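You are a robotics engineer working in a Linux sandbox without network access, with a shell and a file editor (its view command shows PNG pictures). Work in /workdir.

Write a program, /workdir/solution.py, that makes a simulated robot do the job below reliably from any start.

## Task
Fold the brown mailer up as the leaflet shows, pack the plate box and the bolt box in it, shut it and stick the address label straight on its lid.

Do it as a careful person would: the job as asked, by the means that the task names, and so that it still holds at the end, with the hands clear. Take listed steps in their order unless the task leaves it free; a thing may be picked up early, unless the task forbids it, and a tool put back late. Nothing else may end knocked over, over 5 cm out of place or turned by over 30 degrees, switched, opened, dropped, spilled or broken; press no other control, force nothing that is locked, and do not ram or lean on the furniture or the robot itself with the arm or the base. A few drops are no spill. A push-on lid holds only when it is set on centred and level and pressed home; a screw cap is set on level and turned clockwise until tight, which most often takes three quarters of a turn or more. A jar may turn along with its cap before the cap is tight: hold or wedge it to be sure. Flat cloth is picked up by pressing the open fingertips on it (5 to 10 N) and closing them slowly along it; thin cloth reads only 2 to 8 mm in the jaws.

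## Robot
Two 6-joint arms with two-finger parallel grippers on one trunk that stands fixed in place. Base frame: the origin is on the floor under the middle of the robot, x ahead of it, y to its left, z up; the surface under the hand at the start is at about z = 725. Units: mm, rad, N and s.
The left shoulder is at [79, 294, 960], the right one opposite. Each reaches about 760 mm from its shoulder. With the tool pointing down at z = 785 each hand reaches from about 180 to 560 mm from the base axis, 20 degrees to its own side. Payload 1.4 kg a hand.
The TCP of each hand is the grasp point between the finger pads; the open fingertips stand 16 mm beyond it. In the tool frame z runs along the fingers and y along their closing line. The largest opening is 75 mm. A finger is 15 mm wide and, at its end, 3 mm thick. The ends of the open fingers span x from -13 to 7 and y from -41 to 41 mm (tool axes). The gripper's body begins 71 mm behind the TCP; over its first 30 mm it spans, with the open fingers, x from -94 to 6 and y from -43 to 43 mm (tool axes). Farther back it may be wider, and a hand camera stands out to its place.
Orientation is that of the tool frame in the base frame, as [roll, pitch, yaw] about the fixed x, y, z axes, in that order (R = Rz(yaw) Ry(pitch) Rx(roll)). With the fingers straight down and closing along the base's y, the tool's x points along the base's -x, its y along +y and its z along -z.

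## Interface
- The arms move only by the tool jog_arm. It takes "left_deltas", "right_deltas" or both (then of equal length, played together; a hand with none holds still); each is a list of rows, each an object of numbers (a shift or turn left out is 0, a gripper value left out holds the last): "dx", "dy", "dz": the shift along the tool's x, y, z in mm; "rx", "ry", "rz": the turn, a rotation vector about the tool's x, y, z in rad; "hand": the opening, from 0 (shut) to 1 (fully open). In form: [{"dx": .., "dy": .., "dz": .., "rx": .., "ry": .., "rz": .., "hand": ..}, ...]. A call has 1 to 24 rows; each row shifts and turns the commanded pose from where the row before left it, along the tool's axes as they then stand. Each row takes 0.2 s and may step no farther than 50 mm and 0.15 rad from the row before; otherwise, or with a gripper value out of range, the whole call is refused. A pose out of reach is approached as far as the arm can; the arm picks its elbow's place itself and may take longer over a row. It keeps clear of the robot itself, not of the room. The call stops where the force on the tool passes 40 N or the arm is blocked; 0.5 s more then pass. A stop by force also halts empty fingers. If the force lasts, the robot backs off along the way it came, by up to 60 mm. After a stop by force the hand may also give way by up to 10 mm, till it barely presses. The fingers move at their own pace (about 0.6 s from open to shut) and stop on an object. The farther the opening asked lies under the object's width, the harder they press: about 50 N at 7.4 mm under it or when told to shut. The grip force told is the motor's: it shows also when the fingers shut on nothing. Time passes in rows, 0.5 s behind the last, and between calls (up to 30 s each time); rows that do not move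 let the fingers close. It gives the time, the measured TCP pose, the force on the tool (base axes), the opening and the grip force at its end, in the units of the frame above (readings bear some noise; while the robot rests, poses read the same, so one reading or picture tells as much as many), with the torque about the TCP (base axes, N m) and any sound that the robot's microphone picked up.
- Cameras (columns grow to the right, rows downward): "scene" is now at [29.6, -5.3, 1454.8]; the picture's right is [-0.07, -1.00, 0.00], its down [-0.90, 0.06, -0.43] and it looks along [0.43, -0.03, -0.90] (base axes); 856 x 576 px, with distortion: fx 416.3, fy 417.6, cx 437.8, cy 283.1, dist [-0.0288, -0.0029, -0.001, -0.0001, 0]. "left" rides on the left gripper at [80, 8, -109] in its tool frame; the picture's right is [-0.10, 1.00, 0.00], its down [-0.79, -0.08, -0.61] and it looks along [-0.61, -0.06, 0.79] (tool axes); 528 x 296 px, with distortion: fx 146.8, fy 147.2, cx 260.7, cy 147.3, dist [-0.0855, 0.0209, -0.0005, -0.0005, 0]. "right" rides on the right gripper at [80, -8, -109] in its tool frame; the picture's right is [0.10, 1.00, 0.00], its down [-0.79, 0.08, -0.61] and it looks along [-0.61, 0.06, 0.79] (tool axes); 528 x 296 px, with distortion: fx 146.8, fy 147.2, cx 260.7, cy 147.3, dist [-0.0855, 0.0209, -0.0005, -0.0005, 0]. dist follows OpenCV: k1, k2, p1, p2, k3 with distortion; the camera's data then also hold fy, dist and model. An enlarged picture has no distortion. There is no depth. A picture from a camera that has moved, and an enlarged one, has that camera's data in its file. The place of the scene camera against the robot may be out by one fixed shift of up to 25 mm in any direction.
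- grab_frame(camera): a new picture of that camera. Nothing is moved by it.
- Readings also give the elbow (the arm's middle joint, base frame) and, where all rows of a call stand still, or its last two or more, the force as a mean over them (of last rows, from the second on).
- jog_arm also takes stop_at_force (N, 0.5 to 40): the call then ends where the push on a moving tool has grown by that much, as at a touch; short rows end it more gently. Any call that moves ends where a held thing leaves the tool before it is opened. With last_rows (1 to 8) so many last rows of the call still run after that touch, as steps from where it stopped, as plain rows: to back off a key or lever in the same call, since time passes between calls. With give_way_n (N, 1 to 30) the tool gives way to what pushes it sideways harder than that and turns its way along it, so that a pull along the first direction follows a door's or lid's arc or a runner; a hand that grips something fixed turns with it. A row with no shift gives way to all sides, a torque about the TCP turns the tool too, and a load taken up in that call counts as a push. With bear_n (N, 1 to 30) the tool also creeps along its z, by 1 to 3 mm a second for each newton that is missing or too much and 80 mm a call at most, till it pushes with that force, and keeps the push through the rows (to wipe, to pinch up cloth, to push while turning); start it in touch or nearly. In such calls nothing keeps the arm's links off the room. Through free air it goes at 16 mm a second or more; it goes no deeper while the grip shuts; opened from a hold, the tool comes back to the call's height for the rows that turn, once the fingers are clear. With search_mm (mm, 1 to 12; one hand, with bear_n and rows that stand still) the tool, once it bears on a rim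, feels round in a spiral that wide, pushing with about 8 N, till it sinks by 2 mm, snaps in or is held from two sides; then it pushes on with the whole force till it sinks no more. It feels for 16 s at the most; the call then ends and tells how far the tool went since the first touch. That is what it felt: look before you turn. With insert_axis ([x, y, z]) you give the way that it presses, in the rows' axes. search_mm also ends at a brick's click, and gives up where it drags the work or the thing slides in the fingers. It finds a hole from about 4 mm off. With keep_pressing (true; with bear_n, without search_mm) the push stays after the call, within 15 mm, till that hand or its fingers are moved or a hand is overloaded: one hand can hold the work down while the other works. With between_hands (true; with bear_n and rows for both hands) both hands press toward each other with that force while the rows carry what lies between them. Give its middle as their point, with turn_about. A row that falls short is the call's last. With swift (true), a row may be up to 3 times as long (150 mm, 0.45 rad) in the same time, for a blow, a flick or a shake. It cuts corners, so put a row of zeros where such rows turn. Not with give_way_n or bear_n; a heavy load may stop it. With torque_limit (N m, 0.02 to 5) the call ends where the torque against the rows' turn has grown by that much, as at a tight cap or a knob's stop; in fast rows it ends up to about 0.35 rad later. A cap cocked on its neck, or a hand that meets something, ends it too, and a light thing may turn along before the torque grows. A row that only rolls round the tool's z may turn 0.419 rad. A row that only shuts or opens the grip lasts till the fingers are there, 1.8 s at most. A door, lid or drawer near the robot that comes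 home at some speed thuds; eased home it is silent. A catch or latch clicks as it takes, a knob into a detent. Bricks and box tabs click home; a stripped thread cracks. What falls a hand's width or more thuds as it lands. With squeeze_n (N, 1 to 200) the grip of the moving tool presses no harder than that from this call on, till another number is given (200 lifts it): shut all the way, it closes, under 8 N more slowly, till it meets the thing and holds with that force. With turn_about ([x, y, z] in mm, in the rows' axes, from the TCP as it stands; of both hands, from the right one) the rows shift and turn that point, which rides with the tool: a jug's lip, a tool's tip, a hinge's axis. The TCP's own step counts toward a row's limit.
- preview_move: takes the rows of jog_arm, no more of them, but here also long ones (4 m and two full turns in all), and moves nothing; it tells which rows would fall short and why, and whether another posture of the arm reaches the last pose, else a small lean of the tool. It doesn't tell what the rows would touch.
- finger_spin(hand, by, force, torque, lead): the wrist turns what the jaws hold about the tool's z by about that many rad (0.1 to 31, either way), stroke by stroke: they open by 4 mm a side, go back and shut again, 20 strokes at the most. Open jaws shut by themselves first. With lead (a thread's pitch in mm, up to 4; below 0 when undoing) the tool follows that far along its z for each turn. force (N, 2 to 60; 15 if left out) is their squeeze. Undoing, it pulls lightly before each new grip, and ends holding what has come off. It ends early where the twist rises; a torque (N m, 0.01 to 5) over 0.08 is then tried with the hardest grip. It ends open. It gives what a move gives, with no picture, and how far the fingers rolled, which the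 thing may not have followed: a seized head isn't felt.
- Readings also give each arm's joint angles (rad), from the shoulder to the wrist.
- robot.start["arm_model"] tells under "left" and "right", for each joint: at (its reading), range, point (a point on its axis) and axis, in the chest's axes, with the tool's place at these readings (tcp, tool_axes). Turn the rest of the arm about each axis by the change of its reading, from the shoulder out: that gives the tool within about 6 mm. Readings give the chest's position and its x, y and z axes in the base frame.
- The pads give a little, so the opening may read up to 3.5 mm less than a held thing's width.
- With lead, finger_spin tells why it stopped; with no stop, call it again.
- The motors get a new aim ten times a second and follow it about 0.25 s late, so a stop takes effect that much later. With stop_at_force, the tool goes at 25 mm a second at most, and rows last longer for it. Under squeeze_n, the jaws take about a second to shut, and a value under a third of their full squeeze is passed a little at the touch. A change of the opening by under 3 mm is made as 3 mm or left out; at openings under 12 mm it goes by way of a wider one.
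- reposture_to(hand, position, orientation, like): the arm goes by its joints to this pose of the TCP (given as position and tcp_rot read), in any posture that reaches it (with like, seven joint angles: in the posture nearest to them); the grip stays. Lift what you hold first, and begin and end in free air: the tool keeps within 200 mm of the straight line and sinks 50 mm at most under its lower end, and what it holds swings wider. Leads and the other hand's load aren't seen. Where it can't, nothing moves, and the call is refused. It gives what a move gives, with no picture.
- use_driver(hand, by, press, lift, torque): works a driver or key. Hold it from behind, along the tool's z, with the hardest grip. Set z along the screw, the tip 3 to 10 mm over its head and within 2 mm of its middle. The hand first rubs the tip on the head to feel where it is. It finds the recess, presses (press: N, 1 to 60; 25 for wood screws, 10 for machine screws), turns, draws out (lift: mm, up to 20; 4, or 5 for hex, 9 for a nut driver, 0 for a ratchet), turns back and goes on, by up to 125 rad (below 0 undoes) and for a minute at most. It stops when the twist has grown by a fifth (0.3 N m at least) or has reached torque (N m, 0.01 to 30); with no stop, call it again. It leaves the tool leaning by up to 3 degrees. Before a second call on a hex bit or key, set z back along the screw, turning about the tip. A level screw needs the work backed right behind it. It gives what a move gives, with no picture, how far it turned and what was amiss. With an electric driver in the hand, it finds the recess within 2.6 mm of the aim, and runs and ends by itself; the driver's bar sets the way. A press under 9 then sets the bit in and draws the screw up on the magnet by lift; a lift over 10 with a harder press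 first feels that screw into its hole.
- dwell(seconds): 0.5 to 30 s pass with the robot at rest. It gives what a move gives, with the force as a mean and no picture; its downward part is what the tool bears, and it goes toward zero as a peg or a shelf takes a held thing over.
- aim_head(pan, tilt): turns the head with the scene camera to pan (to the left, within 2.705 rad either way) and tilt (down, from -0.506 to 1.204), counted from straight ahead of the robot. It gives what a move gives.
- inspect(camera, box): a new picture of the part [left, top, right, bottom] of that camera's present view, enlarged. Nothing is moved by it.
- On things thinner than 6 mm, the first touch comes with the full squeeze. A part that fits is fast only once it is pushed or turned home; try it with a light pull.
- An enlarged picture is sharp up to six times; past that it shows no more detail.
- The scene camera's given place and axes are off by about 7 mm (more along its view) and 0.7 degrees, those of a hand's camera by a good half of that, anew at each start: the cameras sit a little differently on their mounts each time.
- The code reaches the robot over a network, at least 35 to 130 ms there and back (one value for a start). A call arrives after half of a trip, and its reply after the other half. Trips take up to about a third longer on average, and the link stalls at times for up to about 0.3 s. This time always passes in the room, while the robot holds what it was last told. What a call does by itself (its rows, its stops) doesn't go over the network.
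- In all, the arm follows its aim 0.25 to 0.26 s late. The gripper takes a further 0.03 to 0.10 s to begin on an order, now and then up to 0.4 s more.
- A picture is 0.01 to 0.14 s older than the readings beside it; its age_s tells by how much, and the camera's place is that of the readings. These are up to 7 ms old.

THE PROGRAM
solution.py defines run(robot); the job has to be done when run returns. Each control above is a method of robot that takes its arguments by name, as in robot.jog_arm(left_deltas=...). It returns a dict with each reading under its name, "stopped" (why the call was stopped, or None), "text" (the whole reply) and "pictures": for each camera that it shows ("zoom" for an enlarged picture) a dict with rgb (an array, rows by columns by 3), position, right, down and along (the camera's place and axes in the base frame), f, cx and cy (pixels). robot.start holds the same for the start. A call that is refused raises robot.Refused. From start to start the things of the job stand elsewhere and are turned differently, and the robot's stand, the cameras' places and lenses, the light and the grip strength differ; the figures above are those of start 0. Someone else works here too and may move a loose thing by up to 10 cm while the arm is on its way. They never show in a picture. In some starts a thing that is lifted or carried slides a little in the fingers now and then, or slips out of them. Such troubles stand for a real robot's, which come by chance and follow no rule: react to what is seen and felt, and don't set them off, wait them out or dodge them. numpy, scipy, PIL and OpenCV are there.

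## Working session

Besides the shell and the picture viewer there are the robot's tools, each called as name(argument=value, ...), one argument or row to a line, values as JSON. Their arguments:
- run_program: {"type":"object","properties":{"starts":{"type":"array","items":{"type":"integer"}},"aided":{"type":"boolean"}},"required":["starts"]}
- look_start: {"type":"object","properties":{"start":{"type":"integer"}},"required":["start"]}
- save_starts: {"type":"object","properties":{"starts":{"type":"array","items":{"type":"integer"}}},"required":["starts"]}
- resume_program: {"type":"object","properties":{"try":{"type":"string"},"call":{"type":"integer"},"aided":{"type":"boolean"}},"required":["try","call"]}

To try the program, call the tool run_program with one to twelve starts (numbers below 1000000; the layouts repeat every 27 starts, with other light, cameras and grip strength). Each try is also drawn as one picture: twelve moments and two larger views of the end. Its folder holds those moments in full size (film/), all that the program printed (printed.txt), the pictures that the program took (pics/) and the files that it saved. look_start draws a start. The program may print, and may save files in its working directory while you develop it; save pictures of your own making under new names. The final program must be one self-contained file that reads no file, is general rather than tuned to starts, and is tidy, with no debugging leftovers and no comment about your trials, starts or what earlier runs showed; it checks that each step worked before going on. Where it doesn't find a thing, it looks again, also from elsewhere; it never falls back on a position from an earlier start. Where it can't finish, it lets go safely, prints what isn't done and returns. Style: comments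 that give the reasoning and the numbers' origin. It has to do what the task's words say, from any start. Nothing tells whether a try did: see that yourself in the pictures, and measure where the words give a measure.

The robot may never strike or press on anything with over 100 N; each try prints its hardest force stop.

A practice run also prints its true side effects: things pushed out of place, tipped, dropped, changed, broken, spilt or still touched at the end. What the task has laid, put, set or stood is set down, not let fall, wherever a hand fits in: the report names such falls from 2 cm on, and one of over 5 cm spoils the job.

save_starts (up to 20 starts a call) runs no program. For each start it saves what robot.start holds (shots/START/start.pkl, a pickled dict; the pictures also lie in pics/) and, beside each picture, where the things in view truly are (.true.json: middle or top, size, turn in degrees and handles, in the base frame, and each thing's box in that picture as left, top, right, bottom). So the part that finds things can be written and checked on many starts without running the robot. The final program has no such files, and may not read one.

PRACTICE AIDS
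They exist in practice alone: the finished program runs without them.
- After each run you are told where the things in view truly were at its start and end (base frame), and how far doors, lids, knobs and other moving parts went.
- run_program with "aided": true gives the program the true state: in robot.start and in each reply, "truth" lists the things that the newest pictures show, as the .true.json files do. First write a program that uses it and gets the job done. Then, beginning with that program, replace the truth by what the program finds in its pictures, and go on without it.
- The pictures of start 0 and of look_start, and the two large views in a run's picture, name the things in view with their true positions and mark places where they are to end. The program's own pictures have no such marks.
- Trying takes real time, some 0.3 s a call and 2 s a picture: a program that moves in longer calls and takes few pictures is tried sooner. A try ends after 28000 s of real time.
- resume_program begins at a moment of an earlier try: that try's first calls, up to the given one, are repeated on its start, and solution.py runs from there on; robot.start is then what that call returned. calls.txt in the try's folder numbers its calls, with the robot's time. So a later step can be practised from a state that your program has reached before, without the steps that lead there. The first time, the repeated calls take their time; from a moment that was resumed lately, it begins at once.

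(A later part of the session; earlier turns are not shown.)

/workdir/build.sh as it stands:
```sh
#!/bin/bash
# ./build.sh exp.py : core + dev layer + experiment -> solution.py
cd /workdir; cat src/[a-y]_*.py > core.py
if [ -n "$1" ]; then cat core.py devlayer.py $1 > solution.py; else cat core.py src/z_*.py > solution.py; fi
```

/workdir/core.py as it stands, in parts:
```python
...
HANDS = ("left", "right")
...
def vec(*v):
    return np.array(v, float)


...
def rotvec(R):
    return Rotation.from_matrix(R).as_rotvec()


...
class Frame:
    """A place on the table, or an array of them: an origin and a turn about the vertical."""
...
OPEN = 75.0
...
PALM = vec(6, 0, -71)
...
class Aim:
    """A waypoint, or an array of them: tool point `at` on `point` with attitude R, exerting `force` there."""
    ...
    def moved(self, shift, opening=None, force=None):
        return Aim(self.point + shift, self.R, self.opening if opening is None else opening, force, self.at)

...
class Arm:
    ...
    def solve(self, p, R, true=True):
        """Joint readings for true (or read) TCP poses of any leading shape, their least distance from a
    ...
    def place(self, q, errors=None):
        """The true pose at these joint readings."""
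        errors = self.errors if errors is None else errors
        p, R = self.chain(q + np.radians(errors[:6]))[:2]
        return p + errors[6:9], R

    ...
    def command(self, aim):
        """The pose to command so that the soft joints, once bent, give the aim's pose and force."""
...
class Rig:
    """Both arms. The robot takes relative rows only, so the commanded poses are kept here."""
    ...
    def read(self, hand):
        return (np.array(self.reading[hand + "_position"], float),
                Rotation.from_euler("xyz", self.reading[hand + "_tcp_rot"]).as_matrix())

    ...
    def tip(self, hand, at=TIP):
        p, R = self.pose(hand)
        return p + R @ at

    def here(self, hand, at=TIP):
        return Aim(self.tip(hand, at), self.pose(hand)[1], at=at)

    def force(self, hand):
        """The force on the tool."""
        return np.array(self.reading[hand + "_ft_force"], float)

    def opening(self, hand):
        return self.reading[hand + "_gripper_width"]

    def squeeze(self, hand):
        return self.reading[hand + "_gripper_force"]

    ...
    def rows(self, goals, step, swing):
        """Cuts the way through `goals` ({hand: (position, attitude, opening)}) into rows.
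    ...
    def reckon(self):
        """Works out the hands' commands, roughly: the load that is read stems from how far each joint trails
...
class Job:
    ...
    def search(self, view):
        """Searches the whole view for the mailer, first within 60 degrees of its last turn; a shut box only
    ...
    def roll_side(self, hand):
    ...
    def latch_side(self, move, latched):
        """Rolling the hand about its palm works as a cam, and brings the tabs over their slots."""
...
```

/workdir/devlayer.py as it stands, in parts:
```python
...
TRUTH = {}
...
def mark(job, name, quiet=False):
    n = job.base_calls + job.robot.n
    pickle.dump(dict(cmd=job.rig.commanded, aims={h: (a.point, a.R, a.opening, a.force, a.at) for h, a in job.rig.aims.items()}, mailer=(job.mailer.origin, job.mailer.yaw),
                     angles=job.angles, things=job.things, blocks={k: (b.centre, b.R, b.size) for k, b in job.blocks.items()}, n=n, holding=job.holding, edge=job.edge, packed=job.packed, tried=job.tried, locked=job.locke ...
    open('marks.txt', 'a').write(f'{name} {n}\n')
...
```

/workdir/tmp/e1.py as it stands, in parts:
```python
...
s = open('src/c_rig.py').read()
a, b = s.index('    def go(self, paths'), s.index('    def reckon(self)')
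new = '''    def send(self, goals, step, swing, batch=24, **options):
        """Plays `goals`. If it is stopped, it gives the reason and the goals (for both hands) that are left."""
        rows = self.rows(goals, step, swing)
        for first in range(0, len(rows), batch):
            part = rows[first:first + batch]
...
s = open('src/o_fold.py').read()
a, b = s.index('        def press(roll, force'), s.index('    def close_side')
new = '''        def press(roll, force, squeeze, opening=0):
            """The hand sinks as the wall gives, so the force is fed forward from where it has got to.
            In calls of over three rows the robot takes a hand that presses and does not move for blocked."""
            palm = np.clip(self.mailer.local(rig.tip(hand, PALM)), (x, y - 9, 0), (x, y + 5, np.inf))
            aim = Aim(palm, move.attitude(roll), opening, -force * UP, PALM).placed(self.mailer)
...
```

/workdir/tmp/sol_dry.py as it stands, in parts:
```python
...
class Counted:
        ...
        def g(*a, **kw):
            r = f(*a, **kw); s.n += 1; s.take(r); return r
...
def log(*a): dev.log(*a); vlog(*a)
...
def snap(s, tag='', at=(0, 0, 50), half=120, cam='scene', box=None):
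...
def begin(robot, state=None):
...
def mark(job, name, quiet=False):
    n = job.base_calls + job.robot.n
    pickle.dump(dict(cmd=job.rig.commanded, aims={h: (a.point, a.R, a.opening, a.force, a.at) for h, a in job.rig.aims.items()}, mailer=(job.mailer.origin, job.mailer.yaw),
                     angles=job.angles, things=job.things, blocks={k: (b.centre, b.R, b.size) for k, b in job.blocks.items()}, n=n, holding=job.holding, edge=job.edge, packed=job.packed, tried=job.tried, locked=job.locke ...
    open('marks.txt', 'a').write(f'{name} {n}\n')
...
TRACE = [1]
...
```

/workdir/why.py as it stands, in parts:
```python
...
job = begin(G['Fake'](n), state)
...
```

```bash
cd /workdir; cat runs/130_start4/log.txt | cut -c1-250
```

```text
--- 0 0 batch 24 rows 1
20s stopped in row 1 (right hand): the force on the tool passed its limit at 41 N (the readings are from after the stop); the commanded pose is now the measured one
  ok   38 pos 72 rot 3.4 dq [ 0.1  9.   3.5 -9.4 -1.4  0.1] F [ 0.7 -0.4 36.2]
  stop 40 cmd pos 76 rot 3.6 dq [ 0.1  9.5  3.7 -9.9 -1.5  0.1] stopped in row 1 (right hand): the force on the tool passed its limit 
--- 0 25 batch 1 rows 1
50s right hand out of reach, approached as far as the arm can: row 1 (row 1: the arm would meet the robot's body; short by 9.0 mm and 0.035 rad)
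  ok   36 pos 136 rot 25.5 dq [-0.3  8.2  5.1 12.   4.2 -1. ] F [ 1.3  0.2 32.3]
  stop 38 cmd pos 144 rot 27.0 dq [-0.3  8.7  5.4 12.7  4.5 -1. ] right hand out of reach, approached as far as the arm can: row 1
--- 0 25 batch 24 rows 4
90s right hand out of reach, approached as far as the arm can: row 1 (row 1: the arm would meet the robot's body; short by 7.0 mm and 0.035 rad)
  ok   36 pos 137 rot 26.0 dq [ 0.1  8.3  4.8 12.6  4.  -0.7] F [ 0.4 -0.3 33.2]
  stop 38 cmd pos 145 rot 27.5 dq [ 0.1  8.8  5.1 13.3  4.2 -0.7] right hand out of reach, approached as far as the arm can: row 1
--- 180 20 batch 1 rows 1
124s stopped in row 1 (right hand): the force on the tool passed its limit at 41 N (the readings are from after the stop); the commanded pose is now the measured one
  ok   38 pos 118 rot 16.6 dq [  0.1   8.9   2.8 -27.7  -4.1   1. ] F [-3.4  1.  38.3]
  stop 40 cmd pos 124 rot 17.5 dq [  0.1   9.4   3.  -29.2  -4.4   1. ] stopped in row 1 (right hand): the force on the tool passed its limit 
--- 180 20 batch 3 rows 3
162s stopped in row 3 (right hand): the force on the tool passed its limit at 40 N (the readings are from after the stop); the commanded pose is now the measured one
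  ok   38 pos 121 rot 17.3 dq [  0.2   8.9   2.9 -28.5  -4.2   0.9] F [-1.9  0.2 37.9]
  stop 40 cmd pos 127 rot 18.2 dq [  0.2   9.4   3.  -30.   -4.5   0.9] stopped in row 3 (right hand): the force on the tool passed its limit 
--- 180 20 batch 24 rows 6
208s stopped in row 2 (right hand): the force on the tool passed its limit at 41 N (the readings are from after the stop); the commanded pose is now the measured one
  ok   38 pos 119 rot 16.8 dq [  0.1   8.9   2.9 -28.   -4.1   0.9] F [-3.5  0.3 37.1]
  stop 40 cmd pos 125 rot 17.7 dq [  0.1   9.4   3.  -29.5  -4.3   1. ] stopped in row 2 (right hand): the force on the tool passed its limit 
--- 90 25 batch 1 rows 1
240s stopped in row 1 (right hand): the force on the tool passed its limit at 41 N (the readings are from after the stop); the commanded pose is now the measured one
  ok   40 pos 104 rot 15.3 dq [ -0.    9.5   3.  -20.9  11.5  -3.9] F [-2.8  0.3 39.5]
  stop 42 cmd pos 109 rot 16.1 dq [ -0.   10.    3.2 -22.   12.1  -4.1] stopped in row 1 (right hand): the force on the tool passed its limit 
--- 90 25 batch 24 rows 6
289s stopped in row 2 (right hand): the force on the tool passed its limit at 43 N (the readings are from after the stop); the commanded pose is now the measured one
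  ok   40 pos 105 rot 15.4 dq [  0.1   9.8   2.6 -20.7  11.6  -3.9] F [-2.7  1.  39.6]
  stop 42 cmd pos 110 rot 16.2 dq [  0.1  10.3   2.8 -21.8  12.2  -4.1] stopped in row 2 (right hand): the force on the tool passed its limit 
END real 167s cpu 1s sim 302s calls 247
```

```bash
cd /workdir; for s in 13 21 25 35 36 41 46 47 53; do echo "--- $s"; grep -A1 "arm was blocked; the comm" runs/128_start$s/verbose.txt | grep -v BLOCKED | grep -v '^--' | paste - - | grep STOP | sed -E 's/; the commanded pose is now the measured one//; s/the arm was blocked//; s/stopped in //' | python3 -c "
import sys,re
for i,l in enumerate(sys.stdin):
    h='l' if 'left hand' in l else 'r'
    m=re.search(r' '+h+r' (F\[.*?m[-\d.]+)',l)
    if m and i<7: print(l.split('(')[0],h,m[1],l[l.rfind('{'):].strip())
"; done; grep -h "arm was blocked" runs/1[012]*_start*/verbose.txt | grep -v BLOCKED | wc -l; for f in runs/1[12]*_start*/verbose.txt; do grep -B1 "arm was blocked; the comm" $f | grep -v "blocked\|STOP\|^--" | awk '{print $2}' | cut -d: -f1; done | sort | uniq -c
```

```text
--- 13
1382s row 3  l F[-1 4 10] T[-6 15 -5] q[ 7 29 0 146 -45 90 -7] m0.51 {'squeeze_n': 24}
1398s row 10  l F[2 1 2] T[-6 5 -2] q[ 8 28 0 147 -48 90 -6] m0.48 {}
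1414s row 3  l F[-0 2 5] T[-3 9 -3] q[ 8 28 0 147 -47 90 -4] m0.48 {'squeeze_n': 24}
 STOP l F[1 2 4] T[-3 4 -2] q[ 9 28 0 147 -46 93 -6] m0.48 r F[-0 0 -0] T[0 0 0] q[46 66 0 55 51 82 -31] m0.57 {'squeeze_n': 9}	1512s row 9  l F[1 2 4] T[-3 4 -2] q[ 9 28 0 147 -46 93 -6] m0.48 {'squeeze_n': 9}	1512s row 9 (left hand):
 STOP l F[-0 2 4] T[-3 4 -1] q[ 9 29 0 147 -47 93 -6] m0.48 r F[0 -0 -0] T[0 1 0] q[46 66 0 55 51 82 -31] m0.57 {}	1531s row 3  l F[-0 2 4] T[-3 4 -1] q[ 9 29 0 147 -47 93 -6] m0.48 {}	1531s row 3 (left hand):
 STOP l F[-0 0 2] T[-1 2 -1] q[ 9 29 0 147 -48 92 -5] m0.48 r F[2 1 0] T[0 -0 -0] q[46 66 0 56 50 82 -31] m0.59 {'squeeze_n': 9}	1549s recover:2551 l e[1 -0 -2] F[-0 1 -1] w25/0 r e[-0 -0 -0] F[1 0 18] w62/0 | back=83 front=78 Lfe=87 Linner=72 Louter=52 Ltop=38 M[422 153 726]-101
 r F[2 1 0] T[0 -0 -0] q[46 66 0 56 50 82 -31] m0.59 {'squeeze_n': 9}	1549s recover:2551 l e[1 -0 -2] F[-0 1 -1] w25/0 r e[-0 -0 -0] F[1 0 18] w62/0 | back=83 front=78 Lfe=87 Linner=72 Louter=52 Ltop=38 M[422 153 726]-101
1614s row 3  l F[0 2 3] T[-3 4 -2] q[ 9 29 0 145 -44 92 -7] m0.52 {'squeeze_n': 9}
--- 21
911s row 3  l F[1 2 4] T[-7 3 -3] q[25 34 0 136 -34 112 17] m0.68 {'squeeze_n': 32}
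934s row 3  l F[0 1 3] T[-7 3 -3] q[28 35 0 133 -30 118 16] m0.74 {}
--- 25
850s row 3  l F[0 2 3] T[-3 3 -1] q[33 35 0 131 -32 111 13] m0.76 {'squeeze_n': 24}
868s row 1  l F[-1 2 8] T[-2 8 -1] q[33 35 0 131 -33 111 13] m0.76 {'squeeze_n': 24}
 STOP l F[1 2 -2] T[-3 2 -2] q[21 32 0 142 -45 102 4] m0.57 r F[-1 -1 1] T[7 -2 5] q[49 45 0 103 6 135 45] m0.74 {'squeeze_n': 24}	
 r F[-1 -1 1] T[7 -2 5] q[49 45 0 103 6 135 45] m0.74 {'squeeze_n': 24}
--- 35
1088s row 3  l F[0 1 2] T[-4 2 -1] q[13 30 0 146 -40 108 9] m0.51 {'squeeze_n': 24}
1315s row 3  r F[-2 -6 7] T[13 1 9] q[61 62 0 69 33 138 64] m0.70 {'squeeze_n': 32}
1336s heard: click, click row 3  r F[-2 -4 2] T[12 -3 9] q[61 66 0 60 41 139 65] m0.69 {'squeeze_n': 32}
--- 36
1404s row 3  l F[1 1 1] T[-4 2 -1] q[51 46 0 105 -4 123 26] m0.84 {'squeeze_n': 24}
1423s row 3  l F[-0 2 2] T[-6 4 -1] q[52 48 0 101 -1 126 27] m0.86 {'squeeze_n': 24}
1443s row 3  l F[1 1 2] T[-6 3 -2] q[53 50 0 96 5 129 27] m0.86 {'squeeze_n': 24}
1477s row 3  l F[-3 5 6] T[-13 0 -8] q[52 49 0 99 -2 126 26] m0.92 {'squeeze_n': 32}
1492s row 12  l F[-3 4 4] T[-11 1 -7] q[52 49 0 100 -3 125 26] m0.92 {}
1513s row 3  l F[-3 4 5] T[-14 1 -9] q[52 50 0 96 0 127 25] m0.88 {'squeeze_n': 32}
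1529s row 13  l F[-3 7 6] T[-15 1 -10] q[52 50 0 96 0 127 24] m0.90 {}
--- 41
1562s row 3  l F[-1 2 7] T[-5 9 -2] q[14 29 0 145 -43 101 6] m0.52 {'squeeze_n': 24}
1577s row 10  l F[0 1 3] T[-2 4 -0] q[13 29 0 146 -44 100 7] m0.51 {}
1596s row 3  l F[-1 1 6] T[-2 6 -1] q[13 29 0 145 -43 100 7] m0.52 {'squeeze_n': 24}
 STOP l F[0 2 1] T[-3 -1 -1] q[-4 27 0 155 -51 101 8] m0.35 r F[-0 -3 4] T[8 4 5] q[55 70 0 56 16 124 23] m0.61 {'squeeze_n': 24}	1928s row 3  r F[-0 -3 4] T[8 4 5] q[55 70 0 56 16 124 23] m0.61 {'squeeze_n': 24}	1928s row 3 (right hand):
 STOP l F[1 3 -1] T[-3 -2 -1] q[-5 27 0 154 -51 101 8] m0.36 r F[1 -1 3] T[8 4 5] q[56 74 0 47 22 126 23] m0.33 {'squeeze_n': 24}	1947s row 15  r F[1 -1 3] T[8 4 5] q[56 74 0 47 22 126 23] m0.33 {'squeeze_n': 24}	1947s row 15 (right hand):
 STOP l F[1 4 -2] T[-3 -2 -1] q[-5 27 0 154 -51 102 8] m0.36 r F[1 -2 4] T[7 5 5] q[56 74 0 46 22 125 23] m0.30 {}	1970s row 3  r F[1 -2 4] T[7 5 5] q[56 74 0 46 22 125 23] m0.30 {}	1970s row 3 (right hand):
 STOP l F[2 4 -2] T[-4 -1 -2] q[-6 27 0 154 -50 102 8] m0.37 r F[-1 -3 6] T[8 5 7] q[56 78 0 39 27 127 22] m0.11 {'squeeze_n': 24}	2005s heard: click, click row 3  r F[-1 -3 6] T[8 5 7] q[56 78 0 39 27 127 22] m0.11 {'squeeze_n': 24}	2005s heard: click, click row 3 (right hand):
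--- 46
775s row 3  l F[0 0 5] T[-2 5 -2] q[42 37 0 125 -28 114 20] m0.88 {'squeeze_n': 24}
791s row 12  l F[-0 2 6] T[-0 8 -1] q[41 36 0 125 -29 114 20] m0.87 {}
807s row 3  l F[0 -0 3] T[1 6 1] q[41 36 0 125 -29 114 20] m0.87 {'squeeze_n': 24}
 STOP l F[-1 0 5] T[-2 6 -1] q[46 41 0 118 -22 128 13] m0.87 r F[0 -0 1] T[0 -0 -0] q[28 38 0 110 22 81 -52] m1.13 {'squeeze_n': 9}	1167s right hand out of reach, approached as far as the arm can: row 1  r F[0 -0 1] T[0 -0 -0] q[28 38 0 110 22 81 -52] m1.13 {'squeeze_n': 9}	1167s right hand out of reach, approached as far as the arm can: row 1 (row 1: the arm would meet the other arm; short by 8.0 mm and 0.035 rad) row 2 (right hand):
 STOP l F[5 5 0] T[-5 7 -5] q[41 38 0 123 -29 113 18] m0.92 r F[-5 -6 9] T[21 -1 14] q[38 37 0 125 -10 138 31] m0.70 {'squeeze_n': 200}	1180s right hand out of reach, approached as far as the arm can: row 6  r F[-5 -6 9] T[21 -1 14] q[38 37 0 125 -10 138 31] m0.70 {'squeeze_n': 200}	1180s right hand out of reach, approached as far as the arm can: row 6 (row 6: the arm would meet the other arm; short by 11.0 mm and 0.0 rad)
--- 47
969s heard: click, click row 3  l F[-2 3 5] T[-10 4 -2] q[41 36 0 127 -26 127 28] m0.83 {'squeeze_n': 32}
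--- 53
1286s row 3  r F[-1 -2 2] T[10 -2 8] q[61 63 0 66 36 139 61] m0.61 {'squeeze_n': 24}
1303s row 11  r F[-1 -3 1] T[10 -2 8] q[61 63 0 66 36 138 61] m0.60 {}
1322s row 2  r F[-1 -2 1] T[9 -2 6] q[61 64 0 65 36 138 62] m0.60 {'squeeze_n': 24}
 STOP l F[2 3 -0] T[-3 -1 -1] q[-8 25 0 153 -46 84 -1] m0.39 r F[-0 -1 1] T[9 -0 4] q[59 63 0 67 28 134 52] m0.77 {'squeeze_n': 24}	1435s row 12  r F[-0 -1 1] T[9 -0 4] q[59 63 0 67 28 134 52] m0.77 {'squeeze_n': 24}	1435s row 12 (right hand):
 STOP l F[-0 2 -0] T[-4 -1 -2] q[-8 25 0 152 -46 84 -2] m0.40 r F[-0 -2 1] T[9 0 4] q[59 63 0 66 28 133 53] m0.77 {}	1454s row 3  r F[-0 -2 1] T[9 0 4] q[59 63 0 66 28 133 53] m0.77 {}	1454s row 3 (right hand):
 STOP l F[-0 2 -0] T[-4 -1 -1] q[-8 25 0 152 -46 85 -2] m0.40 r F[-0 -1 0] T[7 0 3] q[59 64 0 65 28 133 53] m0.77 {'squeeze_n': 24}	1471s recover:2551 l e[3 -1 -0] F[-3 0 12] w9/26 r e[-2 1 -2] F[-2 1 -1] w23/0 | Rinner=74 Router=52 Rtop=40 M[392 232 726]-90
 r F[-0 -1 0] T[7 0 3] q[59 64 0 65 28 133 53] m0.77 {'squeeze_n': 24}	1471s recover:2551 l e[3 -1 -0] F[-3 0 12] w9/26 r e[-2 1 -2] F[-2 1 -1] w23/0 | Rinner=74 Router=52 Rtop=40 M[392 232 726]-90
1540s row 3  r F[-1 -1 1] T[9 -0 4] q[59 67 0 60 31 134 50] m0.73 {'squeeze_n': 24}
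148
     73 latch_side
      2 left
      2 roll_side
      1 the
```

```bash
cd /workdir; sed -n '/^class SideRoll/,/^def side_grip/p' src/g_moves.py; cat runs/128_start13/marks.txt; cat runs/128_start25/marks.txt | head -20
```

```text
class SideRoll:
    """One finger lifts the pried side and bends its inner wall over; then the other finger backs the outer
    wall, and the hand shuts on both. Last, the palm presses the tabs into their slots."""

    def __init__(self, hand, first=0, bent=0):
        """`first` and `bent` are the angles that outer and inner wall have kept from an earlier go."""
        self.hand, self.root = hand, crease(f"{hand} outer", {}, y=29)
        self.entry = [self.finger(self.root.at(0, r, -z), 48, 0) for r, z in ((150, 40), (141, 6), (120, 6))]
        # The inner crease gives by some 25 degrees under the push. The finger moves down the inner wall as
        # soon as it can, lest that wall slip away under it.
        bent = max(bent, 15)
        self.lift = [self.pushing(up, bent + np.interp(up, (0, 25), (9, 25)), 50, np.interp(up, (15, 45), (1.8, 2.2)),
                                  OPEN if first > 15 else np.interp(up, (35, 75), (0, OPEN)), np.interp(up, (15, 45), (50, 32)), np.interp(up, (0, 35), (12, 1)))
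                     for up in np.linspace(max(first, 4), 84, 12)]
        self.bend = [self.pushing(87, over, attack, 150 / radius, OPEN, radius, lean=lean)
                     for over, attack, radius, lean in ((46, 52, 37, 33), (58, 57, 43, 38), (70, 62, 48, 43), (82, 66, 50, 48)) if over > min(bent + 20, 80)]
        self.close = [self.closing(over) for over in (88, 100, 110, 120, 130, 142, 155, 168) if over > min(bent, 115)]
        if bent > 60 and first > 15:
            # A push on so bent an inner wall would bend it on, not raise the outer one.
            self.bend = self.bend * int(bent < 80)
            R = self.root.astride(62, AWAY, 48)
            self.lift = [Aim(self.root.at(up, 48, 2), R, OPEN, 3.5 * self.root.normal(up), fingertip(R, self.root.flat)) for up in np.linspace(min(first, 80), 88, 8)]
        if first > 15:
            self.entry = [self.lift[0].moved(15 * self.root.flat - back * self.lift[0].R[:, 2]) for back in (50, 0)]
        shut = Aim(self.root.at(90, 17, -3.2), self.close[-1].R, 0, at=self.close[-1].at * (1, 0, 1))
        self.palm = shut.tcp + shut.R @ PALM
        rolled = [Aim(self.palm, self.attitude(roll), 20, -24 * UP, PALM) for roll in (0, 22)]
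        self.work = {hand: self.entry + (self.lift + self.bend + self.close)[::2] + rolled}
        self.stand = {OTHER[hand]: [mirrored(OTHER[hand], -59, -25, CARD, 90, 12, -90, 62, 22)]}
        # The back ear lies under the lid's wing, which leaves the hand about one way to fold it.
        self.ear = {hand: [mirrored(hand, -149, 68, 25, 0, 52, -84), mirrored(hand, -64, 48, 25, 49, 52, -35)]}

    def attitude(self, roll):
        return self.root.astride(90 + roll, AWAY, 48)

    def shape(self, up, over):
        """The side's creases with its outer wall at `up` and its inner wall bent by `over` against that."""
        top = np.interp(over, (0, 40, 125, 180), (0, 10, 10, 60))
        return {f"{self.hand} outer": up, f"{self.hand} top": top, f"{self.hand} inner": over - top}

    def finger(self, point, attack, opening, force=None, lean=30):
        R = self.root.astride(attack, AWAY, lean)
        return Aim(point, R, opening, force, fingertip(R, self.root.normal(attack), opening))

    def on_wall(self, up, over, radius, behind=1.0):
        return outside(self.shape(up, over), f"{self.hand} inner", SIDE[self.hand] * (177.4 + radius), 29, behind)

    def pushing(self, up, over, attack, force, opening, radius=50, behind=1.0, lean=30):
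        point, normal = self.on_wall(up, over, radius, behind)
        return self.finger(point, attack, opening, force * normal, lean)

    def closing(self, over):
        """The outer fingertip on the outer wall, with the inner one where it bends the inner wall to `over`."""
        attack, point = np.interp(over, (90, 135, 160), (66, 84, 90)), self.on_wall(88, over, np.interp(over, (85, 140), (51, 43)))[0]
        opening = ((self.root.at(88, 42, CARD / 2) - point) @ self.root.flat) / sin(attack) - 1
        inner = self.finger(point, attack, opening, lean=48)
        at = fingertip(inner.R, self.root.flat, opening)
        return Aim(inner.tcp + inner.R @ at, inner.R, opening, np.interp(over, (110, 170), (-4, 0)) * UP, at)


def front_grip(hand):
    """A pinch on the front wall. It leans far outwards, clear of lid and wings."""
    hinge = crease("front", {}, x=45 * SIDE[hand])
    return Aim(hinge.at(90, 36), hinge.astride(90, vec(-SIDE[hand], 0, 0), 42), 24)


def side_grip(hand):
left_side_come_off_the 78
right_side_come_off_th 122
front_wall_stand 177
back_wall_stand 258
left_side_wall_locked 543
left_back_ear_folded_i 564
left_front_ear_folded_ 580
back_wall_has_sunk 591
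front_wall_has_sunk 599
left_side_roll 610
left_side_roll 707
left_side_roll 781
left_side_roll 881
left_side_roll 954
left_side_come_off_the 78
right_side_come_off_th 101
front_wall_stand 123
back_wall_stand 226
left_side_wall_locked 315
left_back_ear_folded_i 318
left_front_ear_folded_ 334
back_wall_has_sunk 345
front_wall_has_sunk 353
left_side_roll 364
back_wall_has_sunk 431
left_side_roll 444
right_side_wall_locked 514
right_back_ear_folded_ 519
right_front_ear_folded 531
right_side_roll 543
plate_box_packed 611
bolt_box_packed 653
left_wing_folded_in 693
right_wing_folded_in 723
```

```bash
cd /workdir; cat why.py; cat > tmp/lag2.py <<'EOF'
def lag(h, q, F, at, tag):
    arm = job.rig.arms[h]; q = np.radians(np.array(q, float))[[0,1,3,4,5,6]]
    p, R = arm.place(q); a = Aim(p + R @ at, R, 0, np.array(F, float), at)
    p1, R1 = arm.command(a); p0, R0 = arm.command(a.moved(0))
    q1 = arm.solve(p1, R1, False)[0]
    print(tag, h, F, 'lag', (p1 - p0).round(), np.linalg.norm(p1 - p0).round(), 'rot/0.04', (np.linalg.norm(rotvec(R1 @ R0.T))/.04).round(1), 'dq', np.degrees(q1 - q).round(1), 'z', R[:,2].round(2))
np.set_printoptions(precision=2)
lag('left', [7,29,0,146,-45,90,-7], (0,0,-22), PALM, 'row10')
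lag('left', [9,28,0,147,-46,93,-6], (0,0,-22), PALM, 'row9')
lag('left', [52,49,0,100,-3,125,26], (0,0,-23), PALM, 'row12')
lag('left', [13,29,0,146,-44,100,7], (0,0,-22), PALM, 'row10')
lag('left', [41,36,0,125,-29,114,20], (0,0,-22), PALM, 'row12')
lag('right', [61,63,0,66,36,138,61], (0,0,-22), PALM, 'row11')
EOF
python3 why.py runs/128_start13/left_side_roll.pkl "$(cat tmp/lag2.py)"; for f in runs/*_start*/log.txt; do grep -h "arm was blocked" $f | grep -v BLOCKED | sed -E "s/.*row ([0-9]+).*/\1/" | tr '\n' ' ' | sed "s|^|${f:5:12} |"; done | tr -s ' ' | fold -w 220 | head -20
```

```text
# python3 why.py state.pkl 'python code using job, why(frame, work)'
import sys, os, runpy, pickle, re
sys.path.insert(0, '/workdir'); os.environ['DRY'] = '1'
src = open('/workdir/dry.py').read().split("D='/workdir/tmp/dry'")[0]
G = {}; exec(src, G)
state = os.path.abspath(sys.argv[1]); n = int(re.search(r'start(\d+)', state)[1]) % 27
os.makedirs('/workdir/tmp/why', exist_ok=True); os.chdir('/workdir/tmp/why')
import glob
core = ''.join(open(f).read() for f in sorted(glob.glob('/workdir/src/[a-y]_*.py'))) + open('/workdir/devlayer.py').read()
exec(compile(core, 'core', 'exec'))
job = begin(G['Fake'](n), state)
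Job.note = lambda s, *t: print('  ', *t)
def why(frame, work, below=14):
    print('place', frame.origin[:2], f'{frame.yaw:.0f}', 'space+5', job.space(frame[None])[0] + 5)
    for hand, steps in work.items():
        arm = job.rig.arms[hand]
        for i, step in enumerate(steps):
            aim = step.placed(frame); c, r = arm_balls(arm, aim.tcp, aim.R, step.opening)
            q = arm.solve(aim.tcp, aim.R)[0]
            d = {'margin': 100 * job.rig.margin(hand, aim.tcp, aim.R), 'cmd': 100 * job.rig.margin(hand, *arm.command(aim)) + 4}
            for name, cloud in job.things.items(): d[name] = (cKDTree(cloud - 6 * UP * ('box' in name)).query(c)[0] - r).min()
            d['card'] = (cKDTree(frame(card_points(job.angles))).query(c[-LINKS:])[0] - r[-LINKS:]).min() + 10
            if step.tcp[2] < 25 and step.force[2] < -5: d['edge'] = aim.tcp[0] - job.edge - 25
            low = {k: round(float(v)) for k, v in d.items() if v < below}
            if low: print(' ', hand, i, low, 'q', np.degrees(q))
exec(sys.argv[2])
row10 left (0, 0, -22) lag [-84.   8. -62.] 105.0 rot/0.04 8.5 dq [-0.   4.9  2.8 11.7 -0.6  0.5] z [ 0.72 -0.07 -0.69]
row9 left (0, 0, -22) lag [-84.  10. -63.] 106.0 rot/0.04 8.6 dq [-0.   4.9  2.8 12.  -0.9  0.7] z [ 0.73 -0.04 -0.68]
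row12 left (0, 0, -23) lag [-60.  56. -82.] 116.0 rot/0.04 7.5 dq [-0.   7.3  3.9  6.2 -4.5  1.5] z [ 0.71  0.05 -0.7 ]
row10 left (0, 0, -22) lag [-81.  16. -60.] 102.0 rot/0.04 8.3 dq [-0.   4.9  2.7 11.3 -1.   0.2] z [ 0.72  0.03 -0.69]
row12 left (0, 0, -22) lag [-74.  56. -80.] 122.0 rot/0.04 9.2 dq [-0.   6.2  3.7 11.2 -2.2  0.1] z [ 0.75 -0.09 -0.65]
row11 right (0, 0, -22) lag [-48. -57. -92.] 118.0 rot/0.04 7.2 dq [-0.   8.2  4.3  3.5 -5.6  0.7] z [ 0.76 -0.19 -0.62]
063_start10/ 1 073_start10/ 2 2 074_start10/ 6 6 078_start10/ 3 3 083_start10/ 4 4 084_start10/ 4 4 088_start10/ 4 4 103_start7/l 7 107_start10/ 2 11 11 107_start19/ 4 115_start17/ 5 5 5 5 115_start19/ 9 115_start3/l 6 1
17_start0/l 4 14 4 18 117_start17/ 4 12 14 13 15 4 117_start22/ 4 117_start4/l 4 11 13 13 13 117_start9/l 4 15 15 4 4 18 15 15 4 18 18 15 4 125_start22/ 4 12 125_start25/ 1 125_start26/ 1 1 125_start8/l 4 126_start21/ 5 
4 16 126_start25/ 5 4 126_start4/l 4 126_start5/l 4 4 12 13 4 15 15 4 17 16 126_start7/l 4 128_start13/ 3 10 3 2 9 3 3 10 3 10 3 10 3 3 11 3 128_start21/ 3 3 128_start25/ 3 1 3 128_start35/ 3 3 3 128_start36/ 3 3 3 3 12 
3 13 3 3 3 11 3 11 2 3 12 2 3 3 3 3 11 2 3 3 12 3 3 12 3 9 2 3 3 3 128_start41/ 3 10 3 3 3 15 3 3 17 3 128_start46/ 3 12 3 3 2 128_start47/ 3 128_start53/ 13 3 11 2 3 12 3 3 13 3 12 3 3 13 3 
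```

```bash
cd /workdir; cat runs/128_start46/marks.txt | head -14; cat > exp.py <<'EOF'
@guarded
def run(robot):
    job = begin(robot, '/workdir/runs/128_start46/left_side_roll.pkl'); rig = job.rig; TRACE[0] = 0
    np.set_printoptions(precision=1)
    h = 'left'
    move = job.roll_side(h)
    mark(job, 'rolled')
    _send = Rig.send
    def lag(c):
        p, R = rig.read(h); arm = rig.arms[h]
        dq = np.degrees(arm.solve(*c, False)[0] - arm.solve(p, R, False)[0])
        return f"pos {np.linalg.norm(c[0] - p):.0f} rot {np.degrees(np.linalg.norm(rotvec(c[1] @ R.T))):.1f} dq {dq}"
    def send(s, goals, step, swing, batch=24, **options):
        for row, poses in s.rows(goals, step, swing):
            if h not in row: return _send(s, goals, step, swing, batch, **options)
            want = lag(poses[h])
            reason, left = _send(s, [{h: (*poses[h], OPEN * row[h]['hand'] if 'hand' in row[h] else None)}], 50, 0.15, 1, **options)
            if reason:
                log('  STOP at', want, reason[:60]); return reason, [{k: g.get(k, (*s.commanded[k], None)) for k in HANDS} for g in goals]
            cam = rig.tip(h, vec(102, 0, -110))[2] - 725
            log('  ', lag(poses[h]), 'F', rig.force(h), 'T', rig.read(h)[1].T @ rig.reading[h + '_wrist_torque'], f'w{rig.opening(h):.0f}/{rig.squeeze(h):.0f} cam {cam:.0f}', moved())
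        return None, []
    Rig.send = send
    clicks = rig.clicks
    try: job.latch_side(move, lambda: rig.clicks > clicks)
    finally: job.snap('end', half=90)
EOF
./build.sh exp.py
```

```text
left_side_come_off_the 74
right_side_come_off_th 114
front_wall_stand 137
back_wall_stand 207
left_side_wall_locked 292
left_back_ear_folded_i 296
left_front_ear_folded_ 312
back_wall_has_sunk 323
front_wall_has_sunk 331
left_side_roll 340
back_wall_has_sunk 420
left_side_roll 433
right_side_wall_locked 547
right_back_ear_folded_ 549
```

resume_program(
  try="128_start46",
  call=340,
  aided=true,
)

```text
start 46: the program ran to its end; ended at 778 s after 48 calls; force stops 0; side effects: kit box is still touched; kit box left front ear is still touched; kit box left back ear is still touched; picture: runs/131_start46/film.png
truly, at the start (base frame, mm): brown mailer middle [404.0, -72.0, 726.0], turned -84.0 degrees; plate box middle [614.0, 245.0, 735.0], turned 79.0 degrees; brown mailer inside top [408.0, -72.0, 728.0], turned -84.0 degrees; bolt box middle [399.0, 259.0, 734.0], turned 28.0 degrees; address label middle [604.0, -408.0, 800.0], turned -93.0 degrees; brown mailer right front ear middle [327.0, -213.0, 726.0], turned to -0.0 degrees (shut 90.0, open 0.0); brown mailer left front ear middle [299.0, 50.0, 726.0], turned to -0.0 degrees (shut 90.0, open 0.0); brown mailer left wall top middle [386.0, 102.0, 726.0], turned to 0.0 degrees (shut 90.0, open 0.0); brown mailer left inner wall middle [383.0, 136.0, 726.0], turned to 0.0 degrees (shut 90.0, open 0.0); brown mailer right outer wall middle [419.0, -211.0, 726.0], turned to 0.0 degrees (shut 90.0, open 0.0); brown mailer left outer wall middle [390.0, 67.0, 726.0], turned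 to 0.0 degrees (shut 90.0, open 0.0); brown mailer front wall middle [312.0, -82.0, 726.0], turned to 0.0 degrees (shut 90.0, open 0.0); brown mailer right wall top middle [422.0, -246.0, 726.0], turned to 0.0 degrees (shut 90.0, open 0.0); brown mailer right inner wall middle [426.0, -280.0, 726.0], turned to 0.0 degrees (shut 90.0, open 0.0); brown mailer right back ear middle [509.0, -194.0, 726.0], turned to 0.0 degrees (shut 90.0, open 0.0); brown mailer left back ear middle [482.0, 69.0, 726.0], turned to 0.0 degrees (shut 90.0, open 0.0)
truly, at the end (base frame, mm): brown mailer middle [407.0, -45.0, 726.0], turned -100.0 degrees; plate box middle [614.0, 245.0, 735.0], turned 79.0 degrees; brown mailer inside top [411.0, -46.0, 728.0], turned -100.0 degrees; bolt box middle [399.0, 259.0, 734.0], turned 28.0 degrees; address label middle [604.0, -408.0, 800.0], turned -93.0 degrees; brown mailer left back ear middle [472.0, 47.0, 765.0], turned to 95.6 degrees (shut 90.0, open 0.0); brown mailer right outer wall middle [383.0, -183.0, 727.0], turned to 0.0 degrees (shut 90.0, open 0.0); brown mailer left outer wall middle [432.0, 93.0, 727.0], turned to 0.1 degrees (shut 90.0, open 0.0); brown mailer left front ear middle [392.0, 60.0, 756.0], turned to 98.9 degrees (shut 90.0, open 0.0); brown mailer right front ear middle [324.0, -165.0, 757.0], turned to -1.4 degrees (shut 90.0, open 0.0); brown mailer right back ear middle [456.0, -188.0, 754.0], turned to -1.1 degrees (shut 90.0, open 0.0); brown mailer left wall top middle [438.0, 127.0, 727.0], turned to -0.6 degrees (shut 90.0, open 0.0); brown mailer right wall top middle [377.0, -217.0, 727.0], turned to 0.5 degrees (shut 90.0, open 0.0); brown mailer left inner wall middle [444.0, 160.0, 734.0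], turned to 13.9 degrees (shut 90.0, open 0.0); brown mailer back wall middle [479.0, -58.0, 756.0], turned to 68.3 degrees (shut 90.0, open 0.0); brown mailer right inner wall middle [371.0, -250.0, 736.0], turned to 16.7 degrees (shut 90.0, open 0.0)
truly, parts that move: brown mailer right front ear turns from 90 (shut) to 0 (open) degrees: -0 at the start, -7.1 to -0 on the way, -1.4 at the end; brown mailer left front ear turns from 90 (shut) to 0 (open) degrees: -0 at the start, -0.9 to 155.5 on the way, 98.9 at the end; brown mailer left wall top turns from 90 (shut) to 0 (open) degrees: 0 at the start, -0.7 to 0.4 on the way, -0.6 at the end; brown mailer left inner wall turns from 90 (shut) to 0 (open) degrees: 0 at the start, 0 to 17.6 on the way, 13.9 at the end; brown mailer right outer wall turns from 90 (shut) to 0 (open) degrees: 0 at the start, -0.1 to 2.1 on the way, 0 at the end; brown mailer left outer wall turns from 90 (shut) to 0 (open) degrees: 0 at the start, 0 to 0.1 on the way, 0.1 at the end; brown mailer front wall turns from 90 (shut) to 0 (open) degrees: 0 at the start, 0 to 134.5 on the way, 79.4 at the end; brown mailer right wall top turns from 90 (shut) to 0 (open) degrees: 0 at the start, -0.1 to 2 on the way, 0.5 at the end
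```

```bash
cd /workdir; d=$(ls -d runs/131*); cat $d/log.txt | sed -E 's/ +/ /g; s/\. / /g; s/\[ /[/g' | cut -c1-170 | head -90
```

```text
 arranged [401.1 -43.7] -100 worth [26.]
 travel left attempt 0 lack 0 need 20
 holder right free 14 apart 33 at [88 0 3.] z [-2.1 0 -9.8] x [9.8 -0 -2.1]
 travel right attempt 24 lack 0 need 20
 approach 0.52
 search 0.72 [398.6 -41.5 725 ] -99
 look share 0.74 moved [-1.7 -3.7] 1.0
 true/seen Lbe=92/90 Lfe=91/91 Linner=14/65! Louter=0/47! Ltop=-1/35! Lwing=11/16 Rinner=17/17 | err [-9.2 3.6] 0.5
 pos 3 rot 0.5 dq [-0 -0.3 0.3 0.4 -0.1 -0.2] F [0.9 0.5 0.3] T [0 0 -0.] w13/0 cam 38 
 pos 2 rot 0.5 dq [0 -0.2 0.1 0.5 -0.1 -0.2] F [-2.1 1.1 0.1] T [0 -0 -0.] w13/0 cam 35 
 pos 2 rot 0.6 dq [-0.1 -0.2 0 0.7 -0.2 -0.2] F [-0.9 -0.2 -0.7] T [0 -0 -0.] w13/0 cam 33 
 pos 6 rot 1.3 dq [-0 0 0.3 0.9 -0.2 -0.1] F [-0.3 -0.2 2.6] T [-0 0.1 -0 ] w13/0 cam 32 
 pos 14 rot 2.7 dq [0.1 0.4 0.5 1.7 -0.3 -0.1] F [0.2 0.5 3.4] T [0 0.2 0 ] w13/0 cam 31 
 pos 22 rot 3.8 dq [-0.1 0.9 0.8 2.1 -0.4 -0.2] F [-0.1 0.2 3 ] T [0.1 0.3 0 ] w13/0 cam 31 
 pos 22 rot 3.9 dq [-0 0.9 0.7 2.4 -0.3 -0.1] F [1 0.1 4.4] T [0.1 0.3 -0 ] w13/0 cam 31 
 pos 29 rot 5.4 dq [0.2 1.4 0.8 2.8 0.1 -0.7] F [-1 2.2 6.6] T [0.3 0.2 -0.2] w3/15 cam 29 | Lbe=90
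 pos 36 rot 7.2 dq [0.6 2.2 0.9 2.9 1 -2 ] F [1.5 1 6.6] T [0.1 0.6 -0.3] w3/13 cam 29 | Lfe=93
 pos 43 rot 8.3 dq [0.3 2.6 1 3.7 0.2 -1.8] F [0.1 1.5 9.9] T [0.4 0.8 -0.3] w4/11 cam 26 | back=76 Lbe=92 Lfe=94
 pos 51 rot 9.4 dq [0.4 3.2 1.4 3.8 0.3 -1.9] F [-1.5 1.5 12.6] T [0.4 0.8 -0.4] w5/13 cam 25 
 pos 51 rot 9.4 dq [0.4 3.2 1.4 3.8 0.3 -1.9] F [-1.3 2.6 12.3] T [0.4 0.8 -0.4] w5/13 cam 25 
 pos 58 rot 10.5 dq [0.2 3.4 1.8 4.4 -0.3 -1.8] F [-0.9 2 14.1] T [0.4 0.8 -0.3] w5/10 cam 24 | Lfe=96
 pos 66 rot 11.8 dq [0.2 3.6 2.1 5 -0.8 -1.7] F [-1.7 0.8 14.2] T [0.3 0.6 -0.3] w5/11 cam 24 | Lbe=93
 pos 73 rot 13.2 dq [0.1 3.9 2.2 6.3 -0.8 -1.5] F [-2.1 2.1 16.4] T [0.4 0.6 -0.3] w5/11 cam 22 | back=74
 pos 81 rot 14.6 dq [0.1 4.3 2.2 7.4 -1.1 -1.3] F [-2.4 2.3 16.2] T [0.4 0.6 -0.3] w5/12 cam 21 
 pos 87 rot 15.6 dq [0.1 4.6 2.6 7.7 -1.4 -1.2] F [-2.5 2.1 19.1] T [0.4 0.7 -0.3] w5/12 cam 21 | Lfe=98
 pos 87 rot 15.5 dq [0 4.6 2.6 7.7 -1.4 -1.2] F [-2.8 2.2 17.9] T [0.3 0.7 -0.3] w5/11 cam 21 
 pos 93 rot 16.5 dq [-0.1 4.9 2.8 8.2 -1.6 -1.3] F [-1.8 1.5 19.7] T [0.3 0.8 -0.3] w5/11 cam 20 
 pos 99 rot 17.7 dq [-0.1 5.1 3 9 -1.9 -1.1] F [-0.4 0.4 17.6] T [0.4 0.9 -0.2] w5/11 cam 18 | back=72
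 pos 106 rot 18.7 dq [-0 5.2 3.4 9.6 -2 -1 ] F [0.5 1 17.7] T [0.4 0.9 -0.2] w5/11 cam 17 | Lbe=95
 pos 112 rot 20.1 dq [0 5.4 3.3 10.9 -2.1 -0.7] F [1.6 0.3 17.8] T [0.3 0.8 -0.2] w5/10 cam 15 | back=70
 pos 112 rot 20.1 dq [-0 5.3 3.4 10.9 -2.3 -0.8] F [2.4 -0.7 18.3] T [0.2 1 -0.1] w5/9 cam 15 
 pos 117 rot 21.0 dq [0.1 5.5 3.5 11.6 -2.6 -0.6] F [1.3 0.9 19.9] T [0.3 1 -0.1] w5/9 cam 12 | back=68
 pos 116 rot 20.8 dq [0.1 5.5 3.4 11.6 -2.6 -0.4] F [1 0.5 20.7] T [0.2 1 -0.1] w4/8 cam 11 
SNAP 0 778s end: Lbe=96 Lfe=99 Linner=14 Rinner=17 back=68 | [407.0, -45.0, 726.0] yaw -100 tilt 0
CRASH Blocked('the side wall is not between the fingers') run:2941 latch_side:2086
SNAP 1 778s crash: Lbe=96 Lfe=99 Linner=14 Rinner=17 back=68 | [407.0, -45.0, 726.0] yaw -100 tilt 0
END real 66s cpu 5s sim 778s calls 48
```

```bash
cd /workdir; python3 - <<'EOF'
s=open('devlayer.py').read()
s=s.replace("""truth=TRUTH, open={h: job.rig.opening(h) for h in HANDS}), open(f'{name}.pkl', 'wb'))""","""truth=TRUTH, open={h: job.rig.opening(h) for h in HANDS}), open(f'{name}_{n}.pkl', 'wb'))""")
open('devlayer.py','w').write(s)
s=open('exp.py').read()
s=s.replace("""    move = job.roll_side(h)""","""    old = pickle.load(open('/workdir/runs/128_start46/front_wall_has_sunk.pkl', 'rb'))
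    job.angles = {**old['angles'], 'front': 79}; job.mailer = Frame(*old['mailer']); job.holding = old['holding']; log(job.holding, job.angles)
    rig.aims = {k: Aim(*a) for k, a in old['aims'].items()}; rig.commanded = old['cmd']; rig.reckon(); rig.aims['left'] = rig.here('left')
    move = job.roll_side(h)""")
open('exp.py','w').write(s)
EOF
./build.sh exp.py; ./V 128_start46 '== .* front wall has sunk' 22
```

```text
== 701s front wall has sunk
 pusher cost 4 20/39/153 40/39/154 40/39/154 40/39/154
707 push_flap l e[0 -2 -1] F[-1 1 1] w0/40 r[-2 -1 17] 
709 track l e[1 -2 -1] F[-0 -4 0] w0/40 r[-2 2 18] | front=91
712 push_flap l e[1 2 -3] F[-0 1 0] w0/40 r[-0 0 18] | front=79
 look share 0.85 moved [0 1] -0.4
 true/seen front=79/80 | err [-9 4] 0.6
719 let_go r[1 0 -0] 
== 723s left side roll
 arranged [398 -41] -99 worth [23]
 holder right free 13 apart 33 at [88 0 3] z [-2 0 -10] x [10 -0 -2]
 approach 0.86
739 stand r[-1 1 8] 
741 stand r[-1 3 18] 
 look share 0.86 moved [0 -0] -0.0
 true/seen | err [-9 4] 0.6
743 roll_side l e[-8 2 -4] F[-3 -1 1] w0/39 r[-1 0 17] 
746 track l e[1 2 -1] F[-1 0 -1] w0/40 r[-0 -0 16] | Linner=38 Louter=20 Ltop=11
747 track l e[5 1 1] F[-2 0 -1] w37/0 r[0 -1 16] | Linner=33 Louter=56 Ltop=9
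749 track l e[5 -2 0] F[1 0 2] w75/0 r[-0 0 16] | Louter=83
750 track l e[1 -4 -9] F[-1 2 1] w75/0 r[0 -0 18] | Lbe=103 Lfe=105 Linner=41 Louter=93 Ltop=13
751 track l e[-2 -2 -7] F[-0 1 3] w75/0 r[1 0 18] | Lfe=107 Linner=45 Ltop=26
```

resume_program(
  try="128_start46",
  call=340,
  aided=true,
)

```text
start 46: the program ran to its end; ended at 922 s after 195 calls; force stops 0; side effects: kit box left side is still touched; kit box left inner is still touched; kit box left roll is still touched; picture: runs/132_start46/film.png
truly, at the start (base frame, mm): brown mailer middle [404.0, -72.0, 726.0], turned -84.0 degrees; plate box middle [614.0, 245.0, 735.0], turned 79.0 degrees; brown mailer inside top [408.0, -72.0, 728.0], turned -84.0 degrees; bolt box middle [399.0, 259.0, 734.0], turned 28.0 degrees; address label middle [604.0, -408.0, 800.0], turned -93.0 degrees; brown mailer right front ear middle [327.0, -213.0, 726.0], turned to -0.0 degrees (shut 90.0, open 0.0); brown mailer left front ear middle [299.0, 50.0, 726.0], turned to -0.0 degrees (shut 90.0, open 0.0); brown mailer left wall top middle [386.0, 102.0, 726.0], turned to 0.0 degrees (shut 90.0, open 0.0); brown mailer left inner wall middle [383.0, 136.0, 726.0], turned to 0.0 degrees (shut 90.0, open 0.0); brown mailer right outer wall middle [419.0, -211.0, 726.0], turned to 0.0 degrees (shut 90.0, open 0.0); brown mailer left outer wall middle [390.0, 67.0, 726.0], turned to 0.0 degrees (shut 90.0, open 0.0); brown mailer front wall middle [312.0, -82.0, 726.0], turned to 0.0 degrees (shut 90.0, open 0.0); brown mailer right wall top middle [422.0, -246.0, 726.0], turned to 0.0 degrees (shut 90.0, open 0.0); brown mailer right inner wall middle [426.0, -280.0, 726.0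], turned to 0.0 degrees (shut 90.0, open 0.0); brown mailer right back ear middle [509.0, -194.0, 726.0], turned to 0.0 degrees (shut 90.0, open 0.0); brown mailer left back ear middle [482.0, 69.0, 726.0], turned to 0.0 degrees (shut 90.0, open 0.0)
truly, at the end (base frame, mm): brown mailer middle [420.0, -55.0, 726.0], turned -101.0 degrees; plate box middle [614.0, 245.0, 735.0], turned 79.0 degrees; brown mailer inside top [424.0, -55.0, 728.0], turned -101.0 degrees; bolt box middle [399.0, 259.0, 734.0], turned 28.0 degrees; address label middle [604.0, -408.0, 800.0], turned -93.0 degrees; brown mailer left inner wall middle [439.0, 45.0, 758.0], turned to 88.2 degrees (shut 90.0, open 0.0); brown mailer left outer wall middle [440.0, 52.0, 758.0], turned to 90.4 degrees (shut 90.0, open 0.0); brown mailer left back ear middle [474.0, 42.0, 758.0], turned to 90.0 degrees (shut 90.0, open 0.0); brown mailer left wall top middle [440.0, 48.0, 789.0], turned to 92.2 degrees (shut 90.0, open 0.0); brown mailer left front ear middle [405.0, 55.0, 758.0], turned to 90.0 degrees (shut 90.0, open 0.0); brown mailer left lid wing middle [505.0, 51.0, 851.0], turned to 11.1 degrees (shut 90.0, open 0.0); brown mailer back wall middle [482.0, -66.0, 758.0], turned to 87.5 degrees (shut 90.0, open 0.0); brown mailer front wall middle [358.0, -43.0, 758.0], turned to 87.8 degrees (shut 90.0, open 0.0); brown mailer lid middle [486.0, -67.0, 849.0], turned to -0.9 degrees (shut 90.0, open 0.0); brown mailer tuck flap middle [492.0, -68.0, 937.0], turned to 0.0 degrees (shut 90.0, open 0.0); brown mailer right back ear middle [457.0, -197.0, 757.0], turned to -1.1 degrees (shut 90.0, open 0.0)
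truly, parts that move: brown mailer right front ear turns from 90 (shut) to 0 (open) degrees: -0 at the start, -1.4 to -0 on the way, -1.3 at the end; brown mailer left front ear turns from 90 (shut) to 0 (open) degrees: -0 at the start, -0 to 106.3 on the way, 90 at the end; brown mailer left wall top turns from 90 (shut) to 0 (open) degrees: 0 at the start, -1.2 to 92.4 on the way, 92.2 at the end; brown mailer left inner wall turns from 90 (shut) to 0 (open) degrees: 0 at the start, 0 to 121.9 on the way, 88.2 at the end; brown mailer right outer wall turns from 90 (shut) to 0 (open) degrees: 0 at the start, 0 to 0.1 on the way, 0.1 at the end; brown mailer left outer wall turns from 90 (shut) to 0 (open) degrees: 0 at the start, 0 to 93 on the way, 90.4 at the end; brown mailer front wall turns from 90 (shut) to 0 (open) degrees: 0 at the start, 0 to 87.8 on the way, 87.8 at the end; brown mailer right wall top turns from 90 (shut) to 0 (open) degrees: 0 at the start, 0 to 0.5 on the way, 0.4 at the end
```

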